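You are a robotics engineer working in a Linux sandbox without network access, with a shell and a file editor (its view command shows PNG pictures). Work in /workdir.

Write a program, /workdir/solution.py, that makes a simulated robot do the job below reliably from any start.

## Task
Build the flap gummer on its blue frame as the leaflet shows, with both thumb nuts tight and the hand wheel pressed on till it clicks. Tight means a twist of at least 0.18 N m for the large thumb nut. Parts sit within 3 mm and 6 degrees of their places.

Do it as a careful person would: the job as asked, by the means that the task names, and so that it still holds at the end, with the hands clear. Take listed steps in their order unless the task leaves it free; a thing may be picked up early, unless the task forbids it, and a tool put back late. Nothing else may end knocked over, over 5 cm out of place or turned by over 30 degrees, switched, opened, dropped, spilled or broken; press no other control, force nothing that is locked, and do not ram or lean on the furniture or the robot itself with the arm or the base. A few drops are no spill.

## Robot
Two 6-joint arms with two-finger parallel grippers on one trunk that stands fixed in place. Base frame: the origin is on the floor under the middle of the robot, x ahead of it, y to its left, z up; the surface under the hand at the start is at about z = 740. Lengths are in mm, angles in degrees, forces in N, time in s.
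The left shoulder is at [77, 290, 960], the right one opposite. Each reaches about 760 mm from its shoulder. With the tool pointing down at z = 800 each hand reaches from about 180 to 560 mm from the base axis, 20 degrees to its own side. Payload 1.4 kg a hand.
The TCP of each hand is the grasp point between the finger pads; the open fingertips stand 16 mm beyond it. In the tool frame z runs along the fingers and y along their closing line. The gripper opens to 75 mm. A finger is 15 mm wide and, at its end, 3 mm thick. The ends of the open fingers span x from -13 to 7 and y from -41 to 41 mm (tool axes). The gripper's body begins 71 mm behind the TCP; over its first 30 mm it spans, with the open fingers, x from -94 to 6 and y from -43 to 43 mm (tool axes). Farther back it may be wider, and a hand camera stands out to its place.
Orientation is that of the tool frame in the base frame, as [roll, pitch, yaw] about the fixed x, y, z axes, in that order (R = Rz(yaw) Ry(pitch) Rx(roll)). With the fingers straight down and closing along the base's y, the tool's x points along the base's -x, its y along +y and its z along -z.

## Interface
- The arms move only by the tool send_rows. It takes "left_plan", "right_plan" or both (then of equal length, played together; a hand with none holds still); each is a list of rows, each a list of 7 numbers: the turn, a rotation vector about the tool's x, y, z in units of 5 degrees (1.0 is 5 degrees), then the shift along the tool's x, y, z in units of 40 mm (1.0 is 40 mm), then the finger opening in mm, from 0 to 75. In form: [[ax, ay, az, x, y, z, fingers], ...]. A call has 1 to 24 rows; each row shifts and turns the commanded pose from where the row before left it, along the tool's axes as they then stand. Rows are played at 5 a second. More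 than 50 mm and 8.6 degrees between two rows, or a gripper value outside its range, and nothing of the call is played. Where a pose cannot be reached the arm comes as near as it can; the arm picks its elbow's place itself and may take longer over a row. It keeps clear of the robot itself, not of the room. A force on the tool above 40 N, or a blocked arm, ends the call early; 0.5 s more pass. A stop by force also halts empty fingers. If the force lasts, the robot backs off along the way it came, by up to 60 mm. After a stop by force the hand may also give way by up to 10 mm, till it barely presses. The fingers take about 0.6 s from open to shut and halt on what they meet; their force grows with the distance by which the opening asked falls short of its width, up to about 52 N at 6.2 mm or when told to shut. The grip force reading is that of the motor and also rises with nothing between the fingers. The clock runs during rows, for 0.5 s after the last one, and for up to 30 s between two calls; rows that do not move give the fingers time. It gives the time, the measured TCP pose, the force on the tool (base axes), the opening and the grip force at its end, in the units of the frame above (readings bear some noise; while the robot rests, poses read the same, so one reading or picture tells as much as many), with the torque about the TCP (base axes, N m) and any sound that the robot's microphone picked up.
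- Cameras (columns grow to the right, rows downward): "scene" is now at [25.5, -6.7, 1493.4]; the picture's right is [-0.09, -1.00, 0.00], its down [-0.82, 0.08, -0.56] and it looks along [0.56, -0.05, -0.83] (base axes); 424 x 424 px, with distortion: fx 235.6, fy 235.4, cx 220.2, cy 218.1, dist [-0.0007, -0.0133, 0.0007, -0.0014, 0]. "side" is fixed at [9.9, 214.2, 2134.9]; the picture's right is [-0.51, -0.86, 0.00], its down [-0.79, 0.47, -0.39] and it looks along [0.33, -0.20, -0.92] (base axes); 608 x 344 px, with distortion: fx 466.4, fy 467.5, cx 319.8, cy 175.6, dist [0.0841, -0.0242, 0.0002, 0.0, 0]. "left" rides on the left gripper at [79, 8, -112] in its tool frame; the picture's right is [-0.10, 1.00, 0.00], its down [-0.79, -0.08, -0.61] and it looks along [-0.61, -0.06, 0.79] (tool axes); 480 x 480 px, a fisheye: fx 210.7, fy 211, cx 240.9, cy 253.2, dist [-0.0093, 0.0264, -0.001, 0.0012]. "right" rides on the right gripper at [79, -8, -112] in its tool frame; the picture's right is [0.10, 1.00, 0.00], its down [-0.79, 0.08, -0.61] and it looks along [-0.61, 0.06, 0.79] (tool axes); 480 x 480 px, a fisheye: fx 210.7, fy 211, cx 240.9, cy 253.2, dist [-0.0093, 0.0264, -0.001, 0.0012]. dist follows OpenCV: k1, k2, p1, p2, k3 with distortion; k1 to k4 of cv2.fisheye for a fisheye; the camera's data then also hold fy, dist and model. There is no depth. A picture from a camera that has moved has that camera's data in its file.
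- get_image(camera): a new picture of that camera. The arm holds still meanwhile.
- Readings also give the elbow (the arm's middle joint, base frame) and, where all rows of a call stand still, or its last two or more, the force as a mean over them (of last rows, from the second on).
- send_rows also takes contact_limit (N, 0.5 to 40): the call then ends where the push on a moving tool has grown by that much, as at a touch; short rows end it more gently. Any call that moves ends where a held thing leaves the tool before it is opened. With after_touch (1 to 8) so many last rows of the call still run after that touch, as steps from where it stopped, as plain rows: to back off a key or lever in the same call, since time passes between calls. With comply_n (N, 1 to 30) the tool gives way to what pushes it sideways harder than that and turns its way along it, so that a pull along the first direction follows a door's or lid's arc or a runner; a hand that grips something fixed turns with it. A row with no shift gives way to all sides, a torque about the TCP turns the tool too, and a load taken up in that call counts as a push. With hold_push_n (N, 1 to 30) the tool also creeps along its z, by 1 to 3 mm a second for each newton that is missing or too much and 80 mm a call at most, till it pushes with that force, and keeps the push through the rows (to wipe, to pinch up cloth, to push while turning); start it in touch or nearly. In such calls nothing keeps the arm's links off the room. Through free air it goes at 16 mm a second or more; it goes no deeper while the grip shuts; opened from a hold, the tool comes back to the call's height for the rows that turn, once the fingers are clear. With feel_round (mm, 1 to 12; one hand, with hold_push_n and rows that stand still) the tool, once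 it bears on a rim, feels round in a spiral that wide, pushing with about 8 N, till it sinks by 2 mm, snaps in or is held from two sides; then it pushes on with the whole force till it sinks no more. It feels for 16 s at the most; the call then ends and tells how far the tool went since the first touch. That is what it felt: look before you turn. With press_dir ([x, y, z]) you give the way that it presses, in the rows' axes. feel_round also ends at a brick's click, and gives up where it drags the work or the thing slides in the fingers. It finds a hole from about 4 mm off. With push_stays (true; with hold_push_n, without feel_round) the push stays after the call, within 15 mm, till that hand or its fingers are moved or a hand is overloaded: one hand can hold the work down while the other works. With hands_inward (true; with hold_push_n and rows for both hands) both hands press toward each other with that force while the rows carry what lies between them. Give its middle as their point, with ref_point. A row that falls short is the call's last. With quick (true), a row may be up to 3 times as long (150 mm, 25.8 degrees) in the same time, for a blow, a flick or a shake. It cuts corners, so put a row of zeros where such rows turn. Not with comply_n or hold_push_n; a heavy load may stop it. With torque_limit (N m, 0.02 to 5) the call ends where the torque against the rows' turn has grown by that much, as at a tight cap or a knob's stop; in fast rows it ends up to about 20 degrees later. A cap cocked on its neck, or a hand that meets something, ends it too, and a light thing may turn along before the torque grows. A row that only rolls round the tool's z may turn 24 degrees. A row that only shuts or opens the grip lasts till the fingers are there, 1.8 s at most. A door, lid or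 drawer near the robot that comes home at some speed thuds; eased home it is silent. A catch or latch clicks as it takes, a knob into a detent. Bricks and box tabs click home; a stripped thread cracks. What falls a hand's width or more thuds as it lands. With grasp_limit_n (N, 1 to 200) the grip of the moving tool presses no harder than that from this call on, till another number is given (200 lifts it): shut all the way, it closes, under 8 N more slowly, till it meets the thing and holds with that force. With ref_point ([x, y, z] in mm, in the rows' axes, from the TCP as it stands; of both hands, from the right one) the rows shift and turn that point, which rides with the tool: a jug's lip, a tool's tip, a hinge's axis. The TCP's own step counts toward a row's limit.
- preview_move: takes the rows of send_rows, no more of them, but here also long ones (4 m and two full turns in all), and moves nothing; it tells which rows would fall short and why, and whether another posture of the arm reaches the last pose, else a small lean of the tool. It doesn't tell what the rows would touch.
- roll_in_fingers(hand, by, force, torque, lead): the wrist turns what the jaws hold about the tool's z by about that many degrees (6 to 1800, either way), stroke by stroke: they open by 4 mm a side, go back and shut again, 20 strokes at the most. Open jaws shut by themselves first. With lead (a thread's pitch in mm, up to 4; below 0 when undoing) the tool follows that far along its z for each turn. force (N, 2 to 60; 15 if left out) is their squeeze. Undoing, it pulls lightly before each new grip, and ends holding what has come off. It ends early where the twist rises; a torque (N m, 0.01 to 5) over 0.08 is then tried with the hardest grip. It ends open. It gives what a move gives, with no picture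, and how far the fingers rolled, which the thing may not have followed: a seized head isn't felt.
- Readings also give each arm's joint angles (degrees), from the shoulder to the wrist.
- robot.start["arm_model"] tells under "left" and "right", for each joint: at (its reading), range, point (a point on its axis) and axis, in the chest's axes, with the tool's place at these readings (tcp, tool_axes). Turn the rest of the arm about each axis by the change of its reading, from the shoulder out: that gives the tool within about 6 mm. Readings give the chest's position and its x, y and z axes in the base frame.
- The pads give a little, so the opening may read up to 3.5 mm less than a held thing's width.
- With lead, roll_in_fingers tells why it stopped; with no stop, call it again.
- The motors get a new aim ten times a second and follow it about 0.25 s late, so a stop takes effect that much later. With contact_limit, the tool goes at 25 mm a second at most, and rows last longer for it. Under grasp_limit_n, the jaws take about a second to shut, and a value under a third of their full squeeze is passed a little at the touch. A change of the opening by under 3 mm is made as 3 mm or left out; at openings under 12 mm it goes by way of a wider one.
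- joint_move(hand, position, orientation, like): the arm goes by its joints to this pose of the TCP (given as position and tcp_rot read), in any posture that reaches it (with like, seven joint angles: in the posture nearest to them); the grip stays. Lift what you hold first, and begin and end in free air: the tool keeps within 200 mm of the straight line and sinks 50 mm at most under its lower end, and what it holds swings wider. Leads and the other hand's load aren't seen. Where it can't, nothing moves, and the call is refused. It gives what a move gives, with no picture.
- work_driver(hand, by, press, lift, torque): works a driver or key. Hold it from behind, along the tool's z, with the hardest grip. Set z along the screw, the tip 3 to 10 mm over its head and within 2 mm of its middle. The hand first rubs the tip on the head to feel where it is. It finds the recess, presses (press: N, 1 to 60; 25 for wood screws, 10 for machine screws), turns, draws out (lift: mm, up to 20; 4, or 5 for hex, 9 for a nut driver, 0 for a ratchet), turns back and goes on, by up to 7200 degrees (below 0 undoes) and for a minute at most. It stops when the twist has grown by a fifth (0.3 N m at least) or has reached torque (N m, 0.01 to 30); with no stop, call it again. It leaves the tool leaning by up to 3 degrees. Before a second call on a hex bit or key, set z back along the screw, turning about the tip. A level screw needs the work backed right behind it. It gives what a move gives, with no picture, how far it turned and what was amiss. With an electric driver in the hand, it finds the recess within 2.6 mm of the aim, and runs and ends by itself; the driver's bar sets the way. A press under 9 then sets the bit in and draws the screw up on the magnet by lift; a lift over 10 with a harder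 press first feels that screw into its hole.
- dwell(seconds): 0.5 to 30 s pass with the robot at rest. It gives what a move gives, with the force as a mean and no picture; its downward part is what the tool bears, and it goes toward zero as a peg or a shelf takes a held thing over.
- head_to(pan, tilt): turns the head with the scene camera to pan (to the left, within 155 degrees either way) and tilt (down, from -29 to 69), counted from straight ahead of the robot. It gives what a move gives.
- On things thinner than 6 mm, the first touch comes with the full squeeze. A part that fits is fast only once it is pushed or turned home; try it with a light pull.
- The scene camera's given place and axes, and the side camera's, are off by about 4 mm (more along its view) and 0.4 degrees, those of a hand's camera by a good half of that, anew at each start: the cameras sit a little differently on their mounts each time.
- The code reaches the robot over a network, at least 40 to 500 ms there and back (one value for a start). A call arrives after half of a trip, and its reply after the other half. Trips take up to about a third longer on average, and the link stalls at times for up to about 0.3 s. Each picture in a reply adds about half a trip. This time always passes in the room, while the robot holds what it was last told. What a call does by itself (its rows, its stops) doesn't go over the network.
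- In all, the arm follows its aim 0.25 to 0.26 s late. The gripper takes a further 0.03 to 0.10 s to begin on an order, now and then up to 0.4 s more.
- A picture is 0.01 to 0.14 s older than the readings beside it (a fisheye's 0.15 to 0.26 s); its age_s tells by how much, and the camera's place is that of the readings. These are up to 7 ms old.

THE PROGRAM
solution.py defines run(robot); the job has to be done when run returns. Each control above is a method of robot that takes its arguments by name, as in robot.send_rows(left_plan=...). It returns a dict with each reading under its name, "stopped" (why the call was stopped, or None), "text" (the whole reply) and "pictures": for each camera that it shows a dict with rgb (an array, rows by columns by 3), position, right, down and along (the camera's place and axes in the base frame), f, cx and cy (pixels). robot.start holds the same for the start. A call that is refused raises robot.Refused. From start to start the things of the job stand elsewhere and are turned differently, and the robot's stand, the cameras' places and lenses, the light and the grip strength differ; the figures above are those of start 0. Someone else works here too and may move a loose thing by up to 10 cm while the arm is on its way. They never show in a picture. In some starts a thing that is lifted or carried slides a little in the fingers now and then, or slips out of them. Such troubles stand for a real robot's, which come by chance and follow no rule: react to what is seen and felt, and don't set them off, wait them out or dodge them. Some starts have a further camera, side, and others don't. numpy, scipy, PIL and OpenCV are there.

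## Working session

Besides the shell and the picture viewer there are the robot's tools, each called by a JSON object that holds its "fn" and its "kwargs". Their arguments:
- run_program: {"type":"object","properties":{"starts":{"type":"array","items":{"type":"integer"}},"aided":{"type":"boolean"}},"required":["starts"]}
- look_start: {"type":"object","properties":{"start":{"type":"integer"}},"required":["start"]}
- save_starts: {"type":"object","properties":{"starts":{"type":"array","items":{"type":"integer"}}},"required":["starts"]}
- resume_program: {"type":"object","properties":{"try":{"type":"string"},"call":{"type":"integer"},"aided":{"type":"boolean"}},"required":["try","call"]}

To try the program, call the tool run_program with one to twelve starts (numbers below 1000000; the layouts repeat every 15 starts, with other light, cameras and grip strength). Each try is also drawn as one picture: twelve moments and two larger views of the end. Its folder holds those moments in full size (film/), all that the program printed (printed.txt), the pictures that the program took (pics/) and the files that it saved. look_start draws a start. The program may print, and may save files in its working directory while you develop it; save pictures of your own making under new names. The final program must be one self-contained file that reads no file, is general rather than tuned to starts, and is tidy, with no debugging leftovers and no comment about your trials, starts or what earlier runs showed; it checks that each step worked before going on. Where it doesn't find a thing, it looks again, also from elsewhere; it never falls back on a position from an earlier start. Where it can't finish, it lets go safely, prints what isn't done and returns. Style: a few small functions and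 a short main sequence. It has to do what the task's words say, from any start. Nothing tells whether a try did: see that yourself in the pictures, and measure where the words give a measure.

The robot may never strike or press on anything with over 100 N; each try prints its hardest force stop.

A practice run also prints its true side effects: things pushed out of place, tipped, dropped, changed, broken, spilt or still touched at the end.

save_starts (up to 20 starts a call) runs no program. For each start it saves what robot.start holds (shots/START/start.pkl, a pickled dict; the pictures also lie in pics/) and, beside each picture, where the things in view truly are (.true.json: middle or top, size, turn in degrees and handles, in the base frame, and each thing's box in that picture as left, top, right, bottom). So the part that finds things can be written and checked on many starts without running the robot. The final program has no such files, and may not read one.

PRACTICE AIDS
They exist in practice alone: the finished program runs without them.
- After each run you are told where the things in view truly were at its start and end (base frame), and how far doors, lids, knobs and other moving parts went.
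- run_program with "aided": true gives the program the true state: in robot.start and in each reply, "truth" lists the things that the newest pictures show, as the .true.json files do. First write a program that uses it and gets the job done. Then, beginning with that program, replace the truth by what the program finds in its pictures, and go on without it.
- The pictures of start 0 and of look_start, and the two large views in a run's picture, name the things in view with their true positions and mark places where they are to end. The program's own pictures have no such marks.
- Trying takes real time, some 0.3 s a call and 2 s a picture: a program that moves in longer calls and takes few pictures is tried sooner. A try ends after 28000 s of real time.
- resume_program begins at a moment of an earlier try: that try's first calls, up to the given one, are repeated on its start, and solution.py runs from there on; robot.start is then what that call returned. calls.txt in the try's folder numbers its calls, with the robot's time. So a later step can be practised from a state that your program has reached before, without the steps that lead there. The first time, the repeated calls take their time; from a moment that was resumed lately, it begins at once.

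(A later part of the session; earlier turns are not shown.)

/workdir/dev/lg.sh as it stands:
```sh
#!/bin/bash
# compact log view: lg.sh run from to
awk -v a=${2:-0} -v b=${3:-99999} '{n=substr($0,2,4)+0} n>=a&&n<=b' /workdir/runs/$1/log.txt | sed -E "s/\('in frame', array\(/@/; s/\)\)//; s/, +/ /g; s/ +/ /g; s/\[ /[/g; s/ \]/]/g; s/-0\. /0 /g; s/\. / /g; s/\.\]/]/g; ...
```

```bash
cd /workdir; W=230 dev/lg.sh 017_start26 70 200
```

```text
78 identify block [338 -560] 0.10 
78 identify block [362 -526] 0.17 
78 identify block [385 -529] 0.08 
78 identify block [746 -302] 0.17 
78 identify block [750 -278] 0.30 
78 identify block [717 -190] 0.54 
78 identify block [740 -112] 0.11 
78 identify block [830 -60] 0.14 
78 identify block [781 -69] 0.12 
78 identify block [742 -64] 0.10 
78 identify block [824 15] 0.11 
78 identify block [754 71] 0.15 
78 identify block [846 46] 0.07 
78 identify block [886 78] 0.11 
78 identify block [412 419] 0.21 
78 identify block [586 442] 0.16 
78 identify block [782 444] 0.05 
78 identify block [740 491] 0.21 
78 identify block [876 502] 0.00 
78 identify block [750 644] 0.04 
78 identify block [750 726] 0.00 
78 identify block [648 837] 0.00 
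78 identify block [608 920] 0.00 
84 identify block [690 -204] 0.61 
84 survey 21 missing [] offsets [-0.5 -0.2 -0.3 2.1 1.3 0.2] [-1.2 -0.1 -0.1 3 2 0.1] cpu114
84 CHECKPOINT frame
84 choose_site [535 -114 1] > [475 -154 106] 30 way ['buffer' 'nut' 'buffer'] 
84 plan buffer 16.6 r w18 t0 c0 [376 -78]>[444 -364] q[-3 44 7 -54 -2 64] || r w18 t10 c0 [444 -364]>[415 -78] q[33 35 -8 -40 -2 -1] 
88 fit buffer 0.85 moved [0.2 0 0 -0.4 -1.1 -0.5] z -0.5 
90 fit buffer 0.86 moved [-0.3 0.2 0 0.1 0.2 0.7] z 0.2 
94 settle 3 calls left [-0.2 0.4 0 -0.7 -1.3 -2.1]
95 grip 0 -> 11.4 54.3 z 19.7 F [0.3 -0.2 -0.4]
95 pick TROUBLE the fingers did not get the buffer
95 PRINT the fingers did not get the buffer; trying again
96 grip 0 -> 11.4 54.0 z 19.7 F [-0.2 0.3 0.5]
97 grip 27 -> 27.3 0.1 z 19.7 F [-1.6 -0.3 0.3]
104 search 21 missing [] offsets [-0.5 -0.2 -0.3 2.1 1.3 0.2] [-1.2 -0.1 -0.1 3 2 0.1] 
104 recover 
104 plan nut 16.8 r w25 t0 c0 [433 -243]>[432 -368] q[-4 44 7 -54 -2 50] || r w25 t0 c0 [432 -368]>[415 -78] q[28 36 -10 -28 -2 -85] 
107 fit nut 0.74 moved [-0.3 0.5 0 0 0.3 0.4] z 0.4 
109 fit nut 0.63 moved [-0.8 -0.6 0 -0.5 0 0.8] z 1.3 
110 settle 0 calls left [0 -0.2 0 1 0.4 -0.4]
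111 grip 0 -> 24.3 53.8 z 19.7 F [0.4 0.4 0.6]
112 pick True 
115 fit nut 0.76 moved [0 3.9 0 0.2 0 0.4] @[-2.9 2.8 -1 -108 -250.6 29.2] 
117 lower off [-0.1 -0.1 -0.1 -0.9 0.1 -0.5] 
119 grip 40 -> 40.2 0.1 z 19.5 F [1.0 -1.2 0.3]
120 set_down 
120 plan buffer 16.6 r w18 t0 c0 [487 -282]>[452 -328] q[3 44 7 -54 -2 73] || r w18 t10 c0 [452 -328]>[415 -78] q[33 35 -8 -40 -2 -1] 
123 fit buffer 0.86 moved [-0.2 -0.1 0 1.2 -0.8 -0.8] z -0.8 
125 fit buffer 0.83 moved [0.3 0.5 0 0.1 0.2 0.4] z -0.4 
129 settle 3 calls left [-1.4 -0.1 0.7 -0.9 1.3 -1.7]
130 grip 0 -> 13.2 54.2 z 22.2 F [-0.7 0.2 0.7]
130 pick TROUBLE the fingers did not get the buffer
130 PRINT the fingers did not get the buffer; trying again
131 grip 0 -> 13.2 54.3 z 22.5 F [-0.8 -0.3 -0.1]
132 grip 29 -> 29.1 0.1 z 22.5 F [-0.4 -0.8 1.0]
139 identify buffer [498 -279] 0.69 
139 search 21 missing [] offsets [-0.5 -0.2 -0.3 2.1 1.3 0.2] [-1.2 -0.1 -0.1 3 2 0.1] 
139 recover 
139 best_handle right [-92 15.4 101] z[0 0 -1] 30 of 30 
142 fit frame 0.55 moved [0.1 0.1 -0.1 -1.1 -1 1.5] z 1.5 
144 fit frame 0.52 moved [-0.1 0.4 0 -0.8 -0.6 -0.2] z 1.3 
146 lower off [-0.2 -0.2 -0.1 0.2 -0.4 -1.2] 
146 settle 0 calls left [-0.2 0.2 -0.1 0.2 0.4 -1.2]
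147 grip 0 -> 60.0 54.2 z 104.5 F [-3.3 -1.2 0.6]
147 take_frame 
148 push lead [-1.2 1.8 3.7 24.8 -2.9 -4.9] short [-0.1 -0.5 0.7 -0.1 0.4 1.5] off [0.4 -0.2 1.4 -2 1.2 1.3] gap 60.3 F [16.8 10.8 0.2] [-0.38 0.24 0.96]
149 push lead [-1.3 1.6 4 24.7 -2.8 -4.3] short [-0.2 -0.3 0.3 0.8 0.7 1.6] off [0.3 -1.1 1.4 -4.6 2.3 1.3] gap 60.6 F [16.4 11.4 0.2] [-0.24 0.02 1.09]
150 push lead [0.6 0.1 1.3 6.2 -0.8 12.1] short [-0.6 -0.2 0.5 1.2 0.2 -3] off [-0.3 -1.5 -3.6 -5.9 3.5 0.5] gap 60.0 F [5.7 6.0 -0.5] [-0.36 -0.01 -1.29]
151 push lead [0.3 0 1.5 6.6 -0.7 11] short [-0.4 -0.1 0.2 1.3 -0.1 -3.1] off [-0.4 -1.4 -3.4 -5.7 2.1 0.8] gap 60.3 F [4.5 6.6 -0.7] [-0.43 -0.12 -1.16]
152 push lead [0.2 0 1.6 7.1 -0.8 9.8] short [-0.5 0 -0.1 1.6 0 -1.9] off [-0.3 -1.5 -2.3 -5.5 2.9 1.1] gap 60.3 F [2.2 6.0 -1.3] [-0.42 -0.21 -1.12]
153 push lead [0 0 1.6 7.7 -0.8 9.2] short [-0.3 -0.1 0.2 1.2 -0.4 -1.2] off [-0.5 -1.2 -1.5 -5.5 2.9 0.9] gap 60.3 F [5.2 6.2 -0.8] [-0.37 -0.18 -1.27]
154 push lead [-0.1 -0.1 1.7 8.1 -1 8.8] short [-0.3 0 0 1.3 -0.4 -0.4] off [-0.5 -1.2 -0.6 -5.1 2.9 1.1] gap 60.3 F [5.1 6.4 0.2] [-0.47 -0.2 -1.23]
155 push lead [-0.2 -0.1 1.7 8.6 -1.2 8.7] short [-0.1 0 -0.2 1.1 -0.5 -0.3] off [-0.5 -1 -0.4 -3.9 1.8 1.2] gap 60.6 F [5.4 6.9 -0.8] [-0.42 -0.22 -1.25]
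156 push lead [-0.2 -0.1 1.6 9 -1.4 8.7] short [0 -0.1 -0.1 0.7 -0.4 -0.5] off [-0.4 -0.6 -0.4 -2.3 0.4 1.3] gap 60.6 F [4.6 5.8 -2.1] [-0.41 -0.25 -1.22]
157 push lead [-0.2 -0.1 1.5 9.2 -1.6 8.6] short [0 -0.1 -0.1 0.4 -0.4 0] off [-0.3 -0.4 0 -1.4 0.7 1.1] gap 60.6 F [3.2 6.2 -2.5] [-0.24 -0.26 -1.28]
158 push lead [-0.2 -0.1 1.5 9.4 -1.8 8.7] short [0 -0.2 0.1 0.1 -0.3 -0] off [-0.3 -0.1 -0.1 -0.8 1 1.2] gap 60.9 F [6.6 6.6 -0.6] [-0.42 -0.14 -1.34]
159 push lead [-0.2 -0.2 1.5 9.4 -2 8.8] short [-0.3 0.1 -0.4 -0.2 -0.8 -2.2] off [-0.9 0.1 -2.6 0.8 3.5 0.7] gap 61.2 F [3.0 6.6 -0.4] [-0.19 -0.29 -0.93]
160 push lead [-0.3 -0.2 1.4 9.2 -2.3 8] short [-0.6 -0.2 -0.1 -0.7 -0.7 -1.2] off [-1.1 0.5 -1.8 0.5 5.9 1] gap 61.2 F [3.2 6.9 0.4] [-0.37 -0.26 -0.98]
161 push lead [-0.6 -0.2 1.4 8.9 -2.6 7.7] short [-1 0.1 -0.5 -1.4 -1 -5.7] off [-1.8 1 -6.7 2.3 7.7 0.3] gap 60.3 F [0.5 6.1 0.0] [-0.31 -0.49 -0.11]
162 push lead [-0.9 -0.2 1.2 8.3 -3 6.1] short [-1.4 -0.1 -0.2 -2 -1 -4.5] off [-2.1 1.3 -5.9 0.8 11.8 0.2] gap 59.4 F [-0.2 7.8 -0.1] [-0.57 -0.68 0.08]
163 ! send_rows stopped in row 3 (right hand): the held thing left the tool; the commanded pose is now the measured one
164 drag TROUBLE the right arm was stopped: stopped in row 3 (right hand): the held thing left the tool; the commanded pose is now the measured one
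165 grip 0 -> 35.1 54.3 z 114.6 F [-2.9 3.6 -4.2]
166 grip 51 -> 51.3 0.0 z 114.6 F [0.6 0.0 0.0]
168 fit frame 0.09 moved [1.1 0.3 -2.8 -7.1 -13.1 2.7] z 2.7 
168 fit frame 0.10 moved [0.9 0.2 -2.6 -7.7 -13.5 3] z 3.0 
168 fit frame 0.10 moved [0.4 0.1 -0.2 10.1 21.7 1.4] z 1.4 
168 fit frame 0.09 moved [1.5 0.1 -6.8 9.6 -27.3 -2.5] z -2.5 
168 fit frame 0.14 moved [-0.6 -1.1 2.9 28.9 -1 8.8] z 8.8 
168 END the frame is not where it was
```

```bash
cd /workdir; for s in 20 16; do W=200 dev/lg.sh 017_start$s 70 400 | grep -v identify | grep -E "choose_site|best_handle|push|TROUBLE|!|frame|END" | cut -c1-200; done
```

```text
90 CHECKPOINT frame
90 choose_site [566 -66 -177] > [446 -26 108] 23 way ['block' 'block'] 
130 best_handle left [97.8 15.4 96.9] z[-0.7 0 -0.7] 23 of 23 
137 fit frame 0.57 moved [0 -0.1 0.1 -4.9 -2.8 3.5] z 3.5 
139 fit frame 0.58 moved [0.3 0 -0.1 -0.6 1.3 -0.1] z 3.4 
143 take_frame 
144 push lead [-2.1 1.5 3 18.8 -4.2 0.9] short [-0.1 -0.6 0.6 0.1 0.4 1.5] off [0.2 0.2 1.3 0.8 -0.7 2.7] gap 60.0 F [16.3 -7.7 -0.1] [0.61 -0.05 -0.68]
145 push lead [-2.1 1.2 3.3 18.7 -4.4 1.4] short [-0.4 -0.6 0.2 1.5 0.7 2.7] off [0.9 -0.2 1.8 -1.3 -1.4 5] gap 60.2 F [18.2 -8.8 -0.3] [0.5 -0.11 -0.74]
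146 push lead [-2.3 1 3.5 19.1 -4.4 2.5] short [-0.2 -0.3 -0.2 1 0.3 1.7] off [0.3 -0.1 1.3 0.7 0.3 3.1] gap 60.6 F [18.6 -7.6 0.7] [0.67 -0.05 -0.64]
147 push lead [-2.6 0.1 1.8 10 -6.6 -4.7] short [0 -0.4 -0.2 2.2 1.4 3.8] off [1.9 -0.1 2.9 0.8 -5 2.8] gap 59.9 F [11.8 -3.5 1.3] [0.36 -0.21 0.48]
148 push lead [-2.6 0 1.8 10.9 -6.3 -3.1] short [0.4 -0.7 0.4 1.2 1 2.5] off [1.5 0 2.4 2.3 -6.5 1.8] gap 59.9 F [12.8 -6.1 0.4] [0.47 -0.17 0.32]
149 push lead [-2.4 -0.3 2 11.4 -6.3 -2] short [0.6 -0.5 0.2 0.5 1.2 1.9] off [1.5 0.5 2.2 4.5 -6.9 -0.2] gap 59.9 F [12.3 -5.6 -0.8] [0.6 -0.28 0.35]
150 push lead [-2.2 -0.5 2.1 11.7 -6.1 -1.2] short [0.8 -0.1 -0.4 0.1 1.4 1.6] off [1.6 0.9 2.2 7.3 -6.7 -2.4] gap 59.9 F [11.2 -6.1 0.2] [0.57 -0.42 0.37]
151 push lead [-1.9 -0.5 2 11.8 -5.9 -0.8] short [0.8 0 -0.1 -1.1 1.6 1] off [1.6 1.6 2 8.4 -7 -3.7] gap 59.9 F [10.4 -7.3 0.6] [0.81 -0.42 0.54]
152 push lead [-1.6 -0.5 2.1 11.5 -5.6 -0.7] short [1.1 -0.1 0.2 -1.7 1 0.3] off [1.2 1.8 1.6 9 -8.2 -3.7] gap 59.9 F [7.9 -6.9 -0.1] [0.79 -0.39 0.59]
153 push lead [-1.2 -0.5 2.2 11 -5.6 -0.7] short [0.9 0.2 -0.2 -1.6 1.1 0.3] off [1.2 1.8 1.4 9 -7 -3.9] gap 60.0 F [6.7 -7.9 -0.5] [0.85 -0.43 0.7]
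154 push lead [-0.8 -0.4 2.2 10.5 -5.4 -0.6] short [0.8 0.3 -0.3 -1.6 0.9 0] off [1.1 1.8 0.9 9.1 -6.8 -4] gap 60.0 F [7.4 -9.8 0.1] [0.78 -0.42 0.65]
155 push lead [-0.5 -0.3 2.1 10 -5.4 -0.6] short [0.7 0.4 -0.6 -1.4 0.9 -0.3] off [1.2 1.7 0.4 8.9 -6.6 -3.7] gap 60.0 F [4.1 -8.2 -0.1] [0.94 -0.61 0.85]
156 push lead [-0.2 -0.1 1.9 9.6 -5.3 -0.6] short [0.6 0.3 -0.4 -1.6 0.7 -0.7] off [1 1.7 -0.1 8.3 -6.6 -3.1] gap 60.2 F [2.4 -7.5 -0.8] [0.92 -0.59 1.03]
157 push lead [0 0 1.8 9.2 -5.2 -0.9] short [0.4 0.2 -0.4 -1.4 0.9 -1] off [1.2 1.6 -0.7 7.6 -6.2 -2.2] gap 60.4 F [4.5 -9.5 0.1] [0.94 -0.39 1.13]
158 push lead [0.2 0.2 1.7 8.8 -5 -1.2] short [0.3 0 -0.3 -1.3 0.7 -1.2] off [1 1.4 -1.1 7.1 -5.6 -1.2] gap 60.6 F [1.2 -6.6 0.1] [0.75 -0.71 1.18]
159 push lead [0.3 0.2 1.6 8.5 -4.9 -1.7] short [0.1 0 -0.3 -1 0.5 -1.2] off [0.8 1.2 -1.3 6.6 -4.5 -0.8] gap 60.6 F [3.7 -8.4 0.5] [0.67 -0.48 1.18]
160 push lead [0.3 0.2 1.5 8.3 -4.8 -2.2] short [-0.2 0 -0.3 -1.1 0.4 -1] off [0.5 1.3 -1.4 7 -2.2 -1.1] gap 60.6 F [2.5 -7.8 -0.7] [0.62 -0.5 1.24]
161 push lead [0.3 0.2 1.4 8.1 -4.6 -2.5] short [-0.2 0 -0.3 -1.1 0.1 -0.8] off [0.3 1.3 -1.3 7 -1.7 -1.3] gap 60.8 F [5.2 -6.8 -0.2] [0.52 -0.38 1.2]
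162 push lead [0.2 0.2 1.4 7.9 -4.5 -2.8] short [0 -0.1 0 -1.3 -0.5 -1.3] off [-0.1 1.5 -1.8 6.5 -1.7 -0.7] gap 61.0 F [-1.1 -6.8 1.0] [0.67 -0.82 1.63]
163 push lead [0.2 0.2 1.4 7.6 -4.6 -3.3] short [-0.3 -0.1 -0.4 -1.1 1.5 2] off [1.8 0.7 1.1 6.6 -4.6 -0.5] gap 61.4 F [4.2 -4.4 0.2] [0.18 -0.12 0.59]
164 push lead [0.1 0.2 1.2 7.3 -4.1 -2.6] short [0 -0.3 -0.4 -0.8 1.6 1.5] off [2.1 0.3 0.8 5.1 -6.8 1.2] gap 61.0 F [2.8 -5.2 -3.8] [0.04 -0.22 0.46]
165 ! send_rows stopped in row 3 (left hand): the held thing left the tool; the commanded pose is now the measured one
166 drag TROUBLE the left arm was stopped: stopped in row 3 (left hand): the held thing left the tool; the commanded pose is now the measured one
170 fit frame 0.27 moved [0 0 1 5.3 -5.4 1.2] z 1.2 
170 fit frame 0.26 moved [0.3 0.1 1.1 5.2 -5 1.3] z 1.3 
170 fit frame 0.27 moved [0 0 1 5.3 -5.4 1.2] z 1.2 
170 fit frame 0.21 moved [0.9 0.5 -3 6.9 -10.5 2] z 2.0 
170 fit frame 0.19 moved [1 0.1 5.5 -9 -10.3 4.1] z 4.1 
170 END the frame is not where it was
90 CHECKPOINT frame
90 choose_site [585 -46 86] > [465 14 86] 10 way ['buffer' 'fence' 'trough' 'block'] 
156 pick TROUBLE the fingers did not get the buffer
166 best_handle right [-97.8 15.4 96.9] z[0.7 0 -0.7] 10 of 10 
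173 fit frame 0.59 moved [0.1 -0.4 -0.2 2.3 -0.3 3] z 3.0 
175 fit frame 0.58 moved [0.1 0.4 0.1 1 -0.4 0.2] z 3.2 
180 take_frame 
181 push lead [5.3 1.4 2.8 18.8 13.4 -0.6] short [0.4 -0.3 0.2 -0.4 -0.8 1.2] off [-0.3 -0.6 1.8 1.4 1.3 -0.8] gap 59.8 F [17.4 -9.1 -1.5] [0.3 -0.23 -1.39]
182 ! send_rows stops so far: 1 | stopped in row 8 (right hand): the arm was blocked; the commanded pose is now the measured one
183 ! joint_move stops so far: 1
183 drag TROUBLE the right arm was stopped: stopped in row 8 (right hand): the arm was blocked; the commanded pose is now the measured one
184 ! send_rows stops so far: 1
185 ! send_rows stops so far: 1
186 ! send_rows stops so far: 1
187 fit frame 0.60 moved [0.2 -0.4 -4.1 -8.7 -6.5 3.1] z 3.1 
187 choose_site [575 -46 81] > [455 14 81] 10 way ['buffer'] 
188 ! send_rows stops so far: 1
189 ! send_rows stops so far: 1
190 ! joint_move stops so far: 1
191 ! send_rows stops so far: 1
192 ! send_rows stops so far: 1
193 ! joint_move stops so far: 1
195 ! send_rows stops so far: 1
197 ! send_rows stops so far: 1
198 ! send_rows stops so far: 1
199 ! send_rows stops so far: 1
200 ! send_rows stops so far: 1
201 ! send_rows stops so far: 1
201 pick TROUBLE the fingers did not get the buffer
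202 ! send_rows stops so far: 1
203 ! send_rows stops so far: 1
204 ! send_rows stops so far: 1
205 ! send_rows stops so far: 1
206 ! send_rows stops so far: 1
207 ! joint_move stops so far: 1
209 ! send_rows stops so far: 1
210 ! joint_move stops so far: 1
211 best_handle right [-96.2 15.4 98.8] z[0.5 0 -0.9] 10 of 10 
212 ! send_rows stops so far: 1
213 ! send_rows stops so far: 1
214 ! joint_move stops so far: 1
215 ! send_rows stops so far: 1
216 ! send_rows stops so far: 1
217 ! joint_move stops so far: 1
218 fit frame 0.59 moved [0.2 0 0.1 -1.5 1.4 -0.7] z 2.4 
219 ! send_rows stops so far: 1
220 fit frame 0.60 moved [0 0 0 -1.3 -1.6 0.9] z 3.3 
221 ! send_rows stops so far: 1
222 ! send_rows stops so far: 1
223 ! send_rows stops so far: 1
223 take_frame 
224 ! send_rows stops so far: 2 | stopped in row 11 (right hand): the arm was blocked; the commanded pose is now the measured one
225 ! joint_move stops so far: 2
225 drag TROUBLE the right arm was stopped: stopped in row 11 (right hand): the arm was blocked; the commanded pose is now the measured one
226 ! send_rows stops so far: 2
227 ! send_rows stops so far: 2
228 ! send_rows stops so far: 2
229 fit frame 0.59 moved [-0.2 -0.1 -2.6 -1.4 5.3 -1.3] z 2.0 
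229 choose_site [569 -49 78] > [449 11 78] 10 way ['wiper' 'buffer'] 
230 ! send_rows stops so far: 2
231 ! joint_move stops so far: 2
233 ! send_rows stops so far: 2
235 ! send_rows stops so far: 2
236 ! send_rows stops so far: 2
237 ! send_rows stops so far: 2
238 ! send_rows stops so far: 2
239 ! send_rows stops so far: 2
240 ! send_rows stops so far: 2
241 ! send_rows stops so far: 2
242 ! send_rows stops so far: 2
243 ! send_rows stops so far: 2
244 ! joint_move stops so far: 2
246 ! send_rows stops so far: 2
247 ! send_rows stops so far: 2
248 ! send_rows stops so far: 2
249 ! send_rows stops so far: 2
250 ! send_rows stops so far: 2
251 ! send_rows stops so far: 2
252 ! send_rows stops so far: 2
253 ! joint_move stops so far: 2
254 ! send_rows stops so far: 2
255 ! send_rows stops so far: 2
256 ! joint_move stops so far: 2
258 ! send_rows stops so far: 2
260 ! send_rows stops so far: 2
261 ! send_rows stops so far: 2
262 ! send_rows stops so far: 2
263 ! send_rows stops so far: 2
264 ! send_rows stops so far: 2
264 pick TROUBLE the fingers did not get the buffer
265 ! send_rows stops so far: 2
266 ! send_rows stops so far: 2
267 ! send_rows stops so far: 2
268 ! send_rows stops so far: 2
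269 ! send_rows stops so far: 2
270 ! joint_move stops so far: 2
272 ! send_rows stops so far: 2
273 ! joint_move stops so far: 2
274 best_handle right [-96.2 15.4 98.8] z[0.5 0 -0.9] 10 of 10 
275 ! send_rows stops so far: 2
276 ! send_rows stops so far: 2
277 ! joint_move stops so far: 2
278 ! send_rows stops so far: 2
279 ! send_rows stops so far: 2
280 ! joint_move stops so far: 2
281 fit frame 0.61 moved [0.1 0 -0.3 -2.2 -0.8 0.3] z 2.3 
282 ! send_rows stops so far: 2
283 fit frame 0.61 moved [0.1 -0.1 0.1 0.4 -0.9 0.1] z 2.3 
284 ! send_rows stops so far: 2
285 ! send_rows stops so far: 2
286 ! send_rows stops so far: 2
286 take_frame 
287 ! send_rows stops so far: 2
287 push lead [5.2 1.3 2.8 18.5 15 1.9] short [0.4 -0.4 0.4 -0.7 -1.3 0.5] off [-1 -0.8 1.2 0.5 2.3 0.6] gap 59.8 F [17.1 -8.1 -0.2] [-0.14 0.32 -1.24]
288 ! send_rows stops so far: 2
288 push lead [5.3 1.2 3 17.8 14.8 2.1] short [1.1 -0.2 0 0.1 -0.8 2.2] off [0.1 -0.7 3.1 5.2 -2.2 -1.9] gap 60.0 F [16.4 -8.8 -0.3] [0.23 0.24 -1.67]
289 ! send_rows stops so far: 3 | stopped in row 8 (right hand): the arm was blocked; the commanded pose is now the measured one
290 ! joint_move stops so far: 3
290 drag TROUBLE the right arm was stopped: stopped in row 8 (right hand): the arm was blocked; the commanded pose is now the measured one
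291 ! send_rows stops so far: 3
292 ! send_rows stops so far: 3
293 ! send_rows stops so far: 3
294 fit frame 0.61 moved [0.4 -0.3 -3.2 -7.3 -14.9 2.2] z 2.2 
294 choose_site [558 -54 72] > [438 6 72] 10 way ['block' 'buffer'] 
295 ! send_rows stops so far: 3
296 ! send_rows stops so far: 3
297 ! joint_move stops so far: 3
298 ! send_rows stops so far: 3
299 ! send_rows stops so far: 3
300 ! joint_move stops so far: 3
302 ! send_rows stops so far: 3
304 ! send_rows stops so far: 3
305 ! send_rows stops so far: 3
306 ! send_rows stops so far: 3
307 ! send_rows stops so far: 3
308 ! send_rows stops so far: 3
308 pick TROUBLE the fingers did not get the buffer
309 ! send_rows stops so far: 3
310 ! send_rows stops so far: 3
311 ! send_rows stops so far: 3
312 ! send_rows stops so far: 3
313 ! send_rows stops so far: 3
314 ! joint_move stops so far: 3
316 ! send_rows stops so far: 3
317 ! joint_move stops so far: 3
319 ! send_rows stops so far: 3
320 ! send_rows stops so far: 3
321 ! joint_move stops so far: 3
322 ! send_rows stops so far: 3
323 ! send_rows stops so far: 3
324 ! joint_move stops so far: 3
326 ! send_rows stops so far: 3
328 ! send_rows stops so far: 3
329 ! send_rows stops so far: 3
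330 ! send_rows stops so far: 3
331 ! send_rows stops so far: 3
332 ! send_rows stops so far: 3
333 ! joint_move stops so far: 3
335 ! send_rows stops so far: 3
336 ! send_rows stops so far: 3
337 ! send_rows stops so far: 3
338 ! send_rows stops so far: 3
339 ! send_rows stops so far: 3
339 best_handle right [-94.3 15.4 100.2] z[0.3 0 -1] 10 of 10 
340 ! send_rows stops so far: 3
341 ! joint_move stops so far: 3
342 fit frame 0.58 moved [0 0 -0.1 -2.7 0.5 0.2] z 2.3 
343 ! send_rows stops so far: 3
344 fit frame 0.59 moved [0.1 0.1 0 0.4 -0.8 0] z 2.3 
345 ! send_rows stops so far: 3
346 ! send_rows stops so far: 3
347 ! send_rows stops so far: 3
347 take_frame 
348 ! send_rows stops so far: 3
348 push lead [5 1.2 2.5 17.3 15.2 4.1] short [0.5 -0.1 0.3 -0.1 -1.4 -1.3] off [-0.7 -1.1 -0.8 -0.4 -1.6 -0.2] gap 59.8 F [15.0 -8.2 0.0] [0.0 0.36 -1.4]
349 ! send_rows stops so far: 3
349 push lead [5.2 1.1 2.6 16.8 15 3.6] short [1.4 -0.2 0.3 0 -1.5 0.7] off [-0.5 -1.2 2.1 4.6 -4.9 -1] gap 60.2 F [16.7 -10.6 0.1] [0.27 0.21 -1.81]
350 ! send_rows stops so far: 3
350 push lead [5.8 1 2.7 16.2 14.8 3.9] short [1.3 -0.1 0.2 -0.4 0.4 1.2] off [0.4 0.5 2.5 8.7 -6.3 -2.6] gap 60.6 F [16.3 -11.5 -0.4] [0.27 0.16 -1.78]
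351 ! send_rows stops so far: 3
351 push lead [6.3 0.9 2.8 15.6 15.3 4.4] short [0.5 0.6 -0.9 -3.1 1 -1.7] off [-1.6 3 -0.6 16 6.4 -4.3] gap 61.1 F [14.2 -12.5 1.1] [0.19 -0.11 -1.14]
352 ! send_rows stops so far: 3
352 push lead [6.6 1.1 2.4 13.8 16 3.7] short [-2 0.3 -0.5 -4.7 0.6 -6.3] off [-3.6 3.8 -7.3 6.4 20.4 -1.2] gap 57.3 F [10.2 -10.3 1.8] [-0.34 -0.48 -0.19]
353 ! send_rows stops so far: 3
353 push lead [5.7 1.2 2.1 11.4 16.6 1.2] short [-4.2 0.8 -0.8 -5.6 -9.4 -11.9] off [-11.6 -3.2 -14.4 -18.6 53.1 2.8] gap 26.9 F [3.8 -5.6 3.5] [0.11 -0.52 1.63]
353 drag TROUBLE the frame slid in the fingers
354 ! send_rows stops so far: 3
355 ! send_rows stops so far: 3
356 ! send_rows stops so far: 3
357 fit frame 0.10 moved [0.2 -0.1 2.3 8.7 15.5 2.7] z 2.7 
357 fit frame 0.09 moved [-0.2 0.2 -1.6 -10.1 -6.6 2.2] z 2.2 
357 fit frame 0.07 moved [-0.2 0 -0.2 -18.9 19.5 0.6] z 0.6 
357 fit frame 0.08 moved [0.3 0.2 -5 -15.4 14 -0.6] z -0.6 
357 fit frame 0.09 moved [-0.1 0 6.2 -33.7 16.4 -1.7] z -1.7 
357 END the frame is not where it was
```

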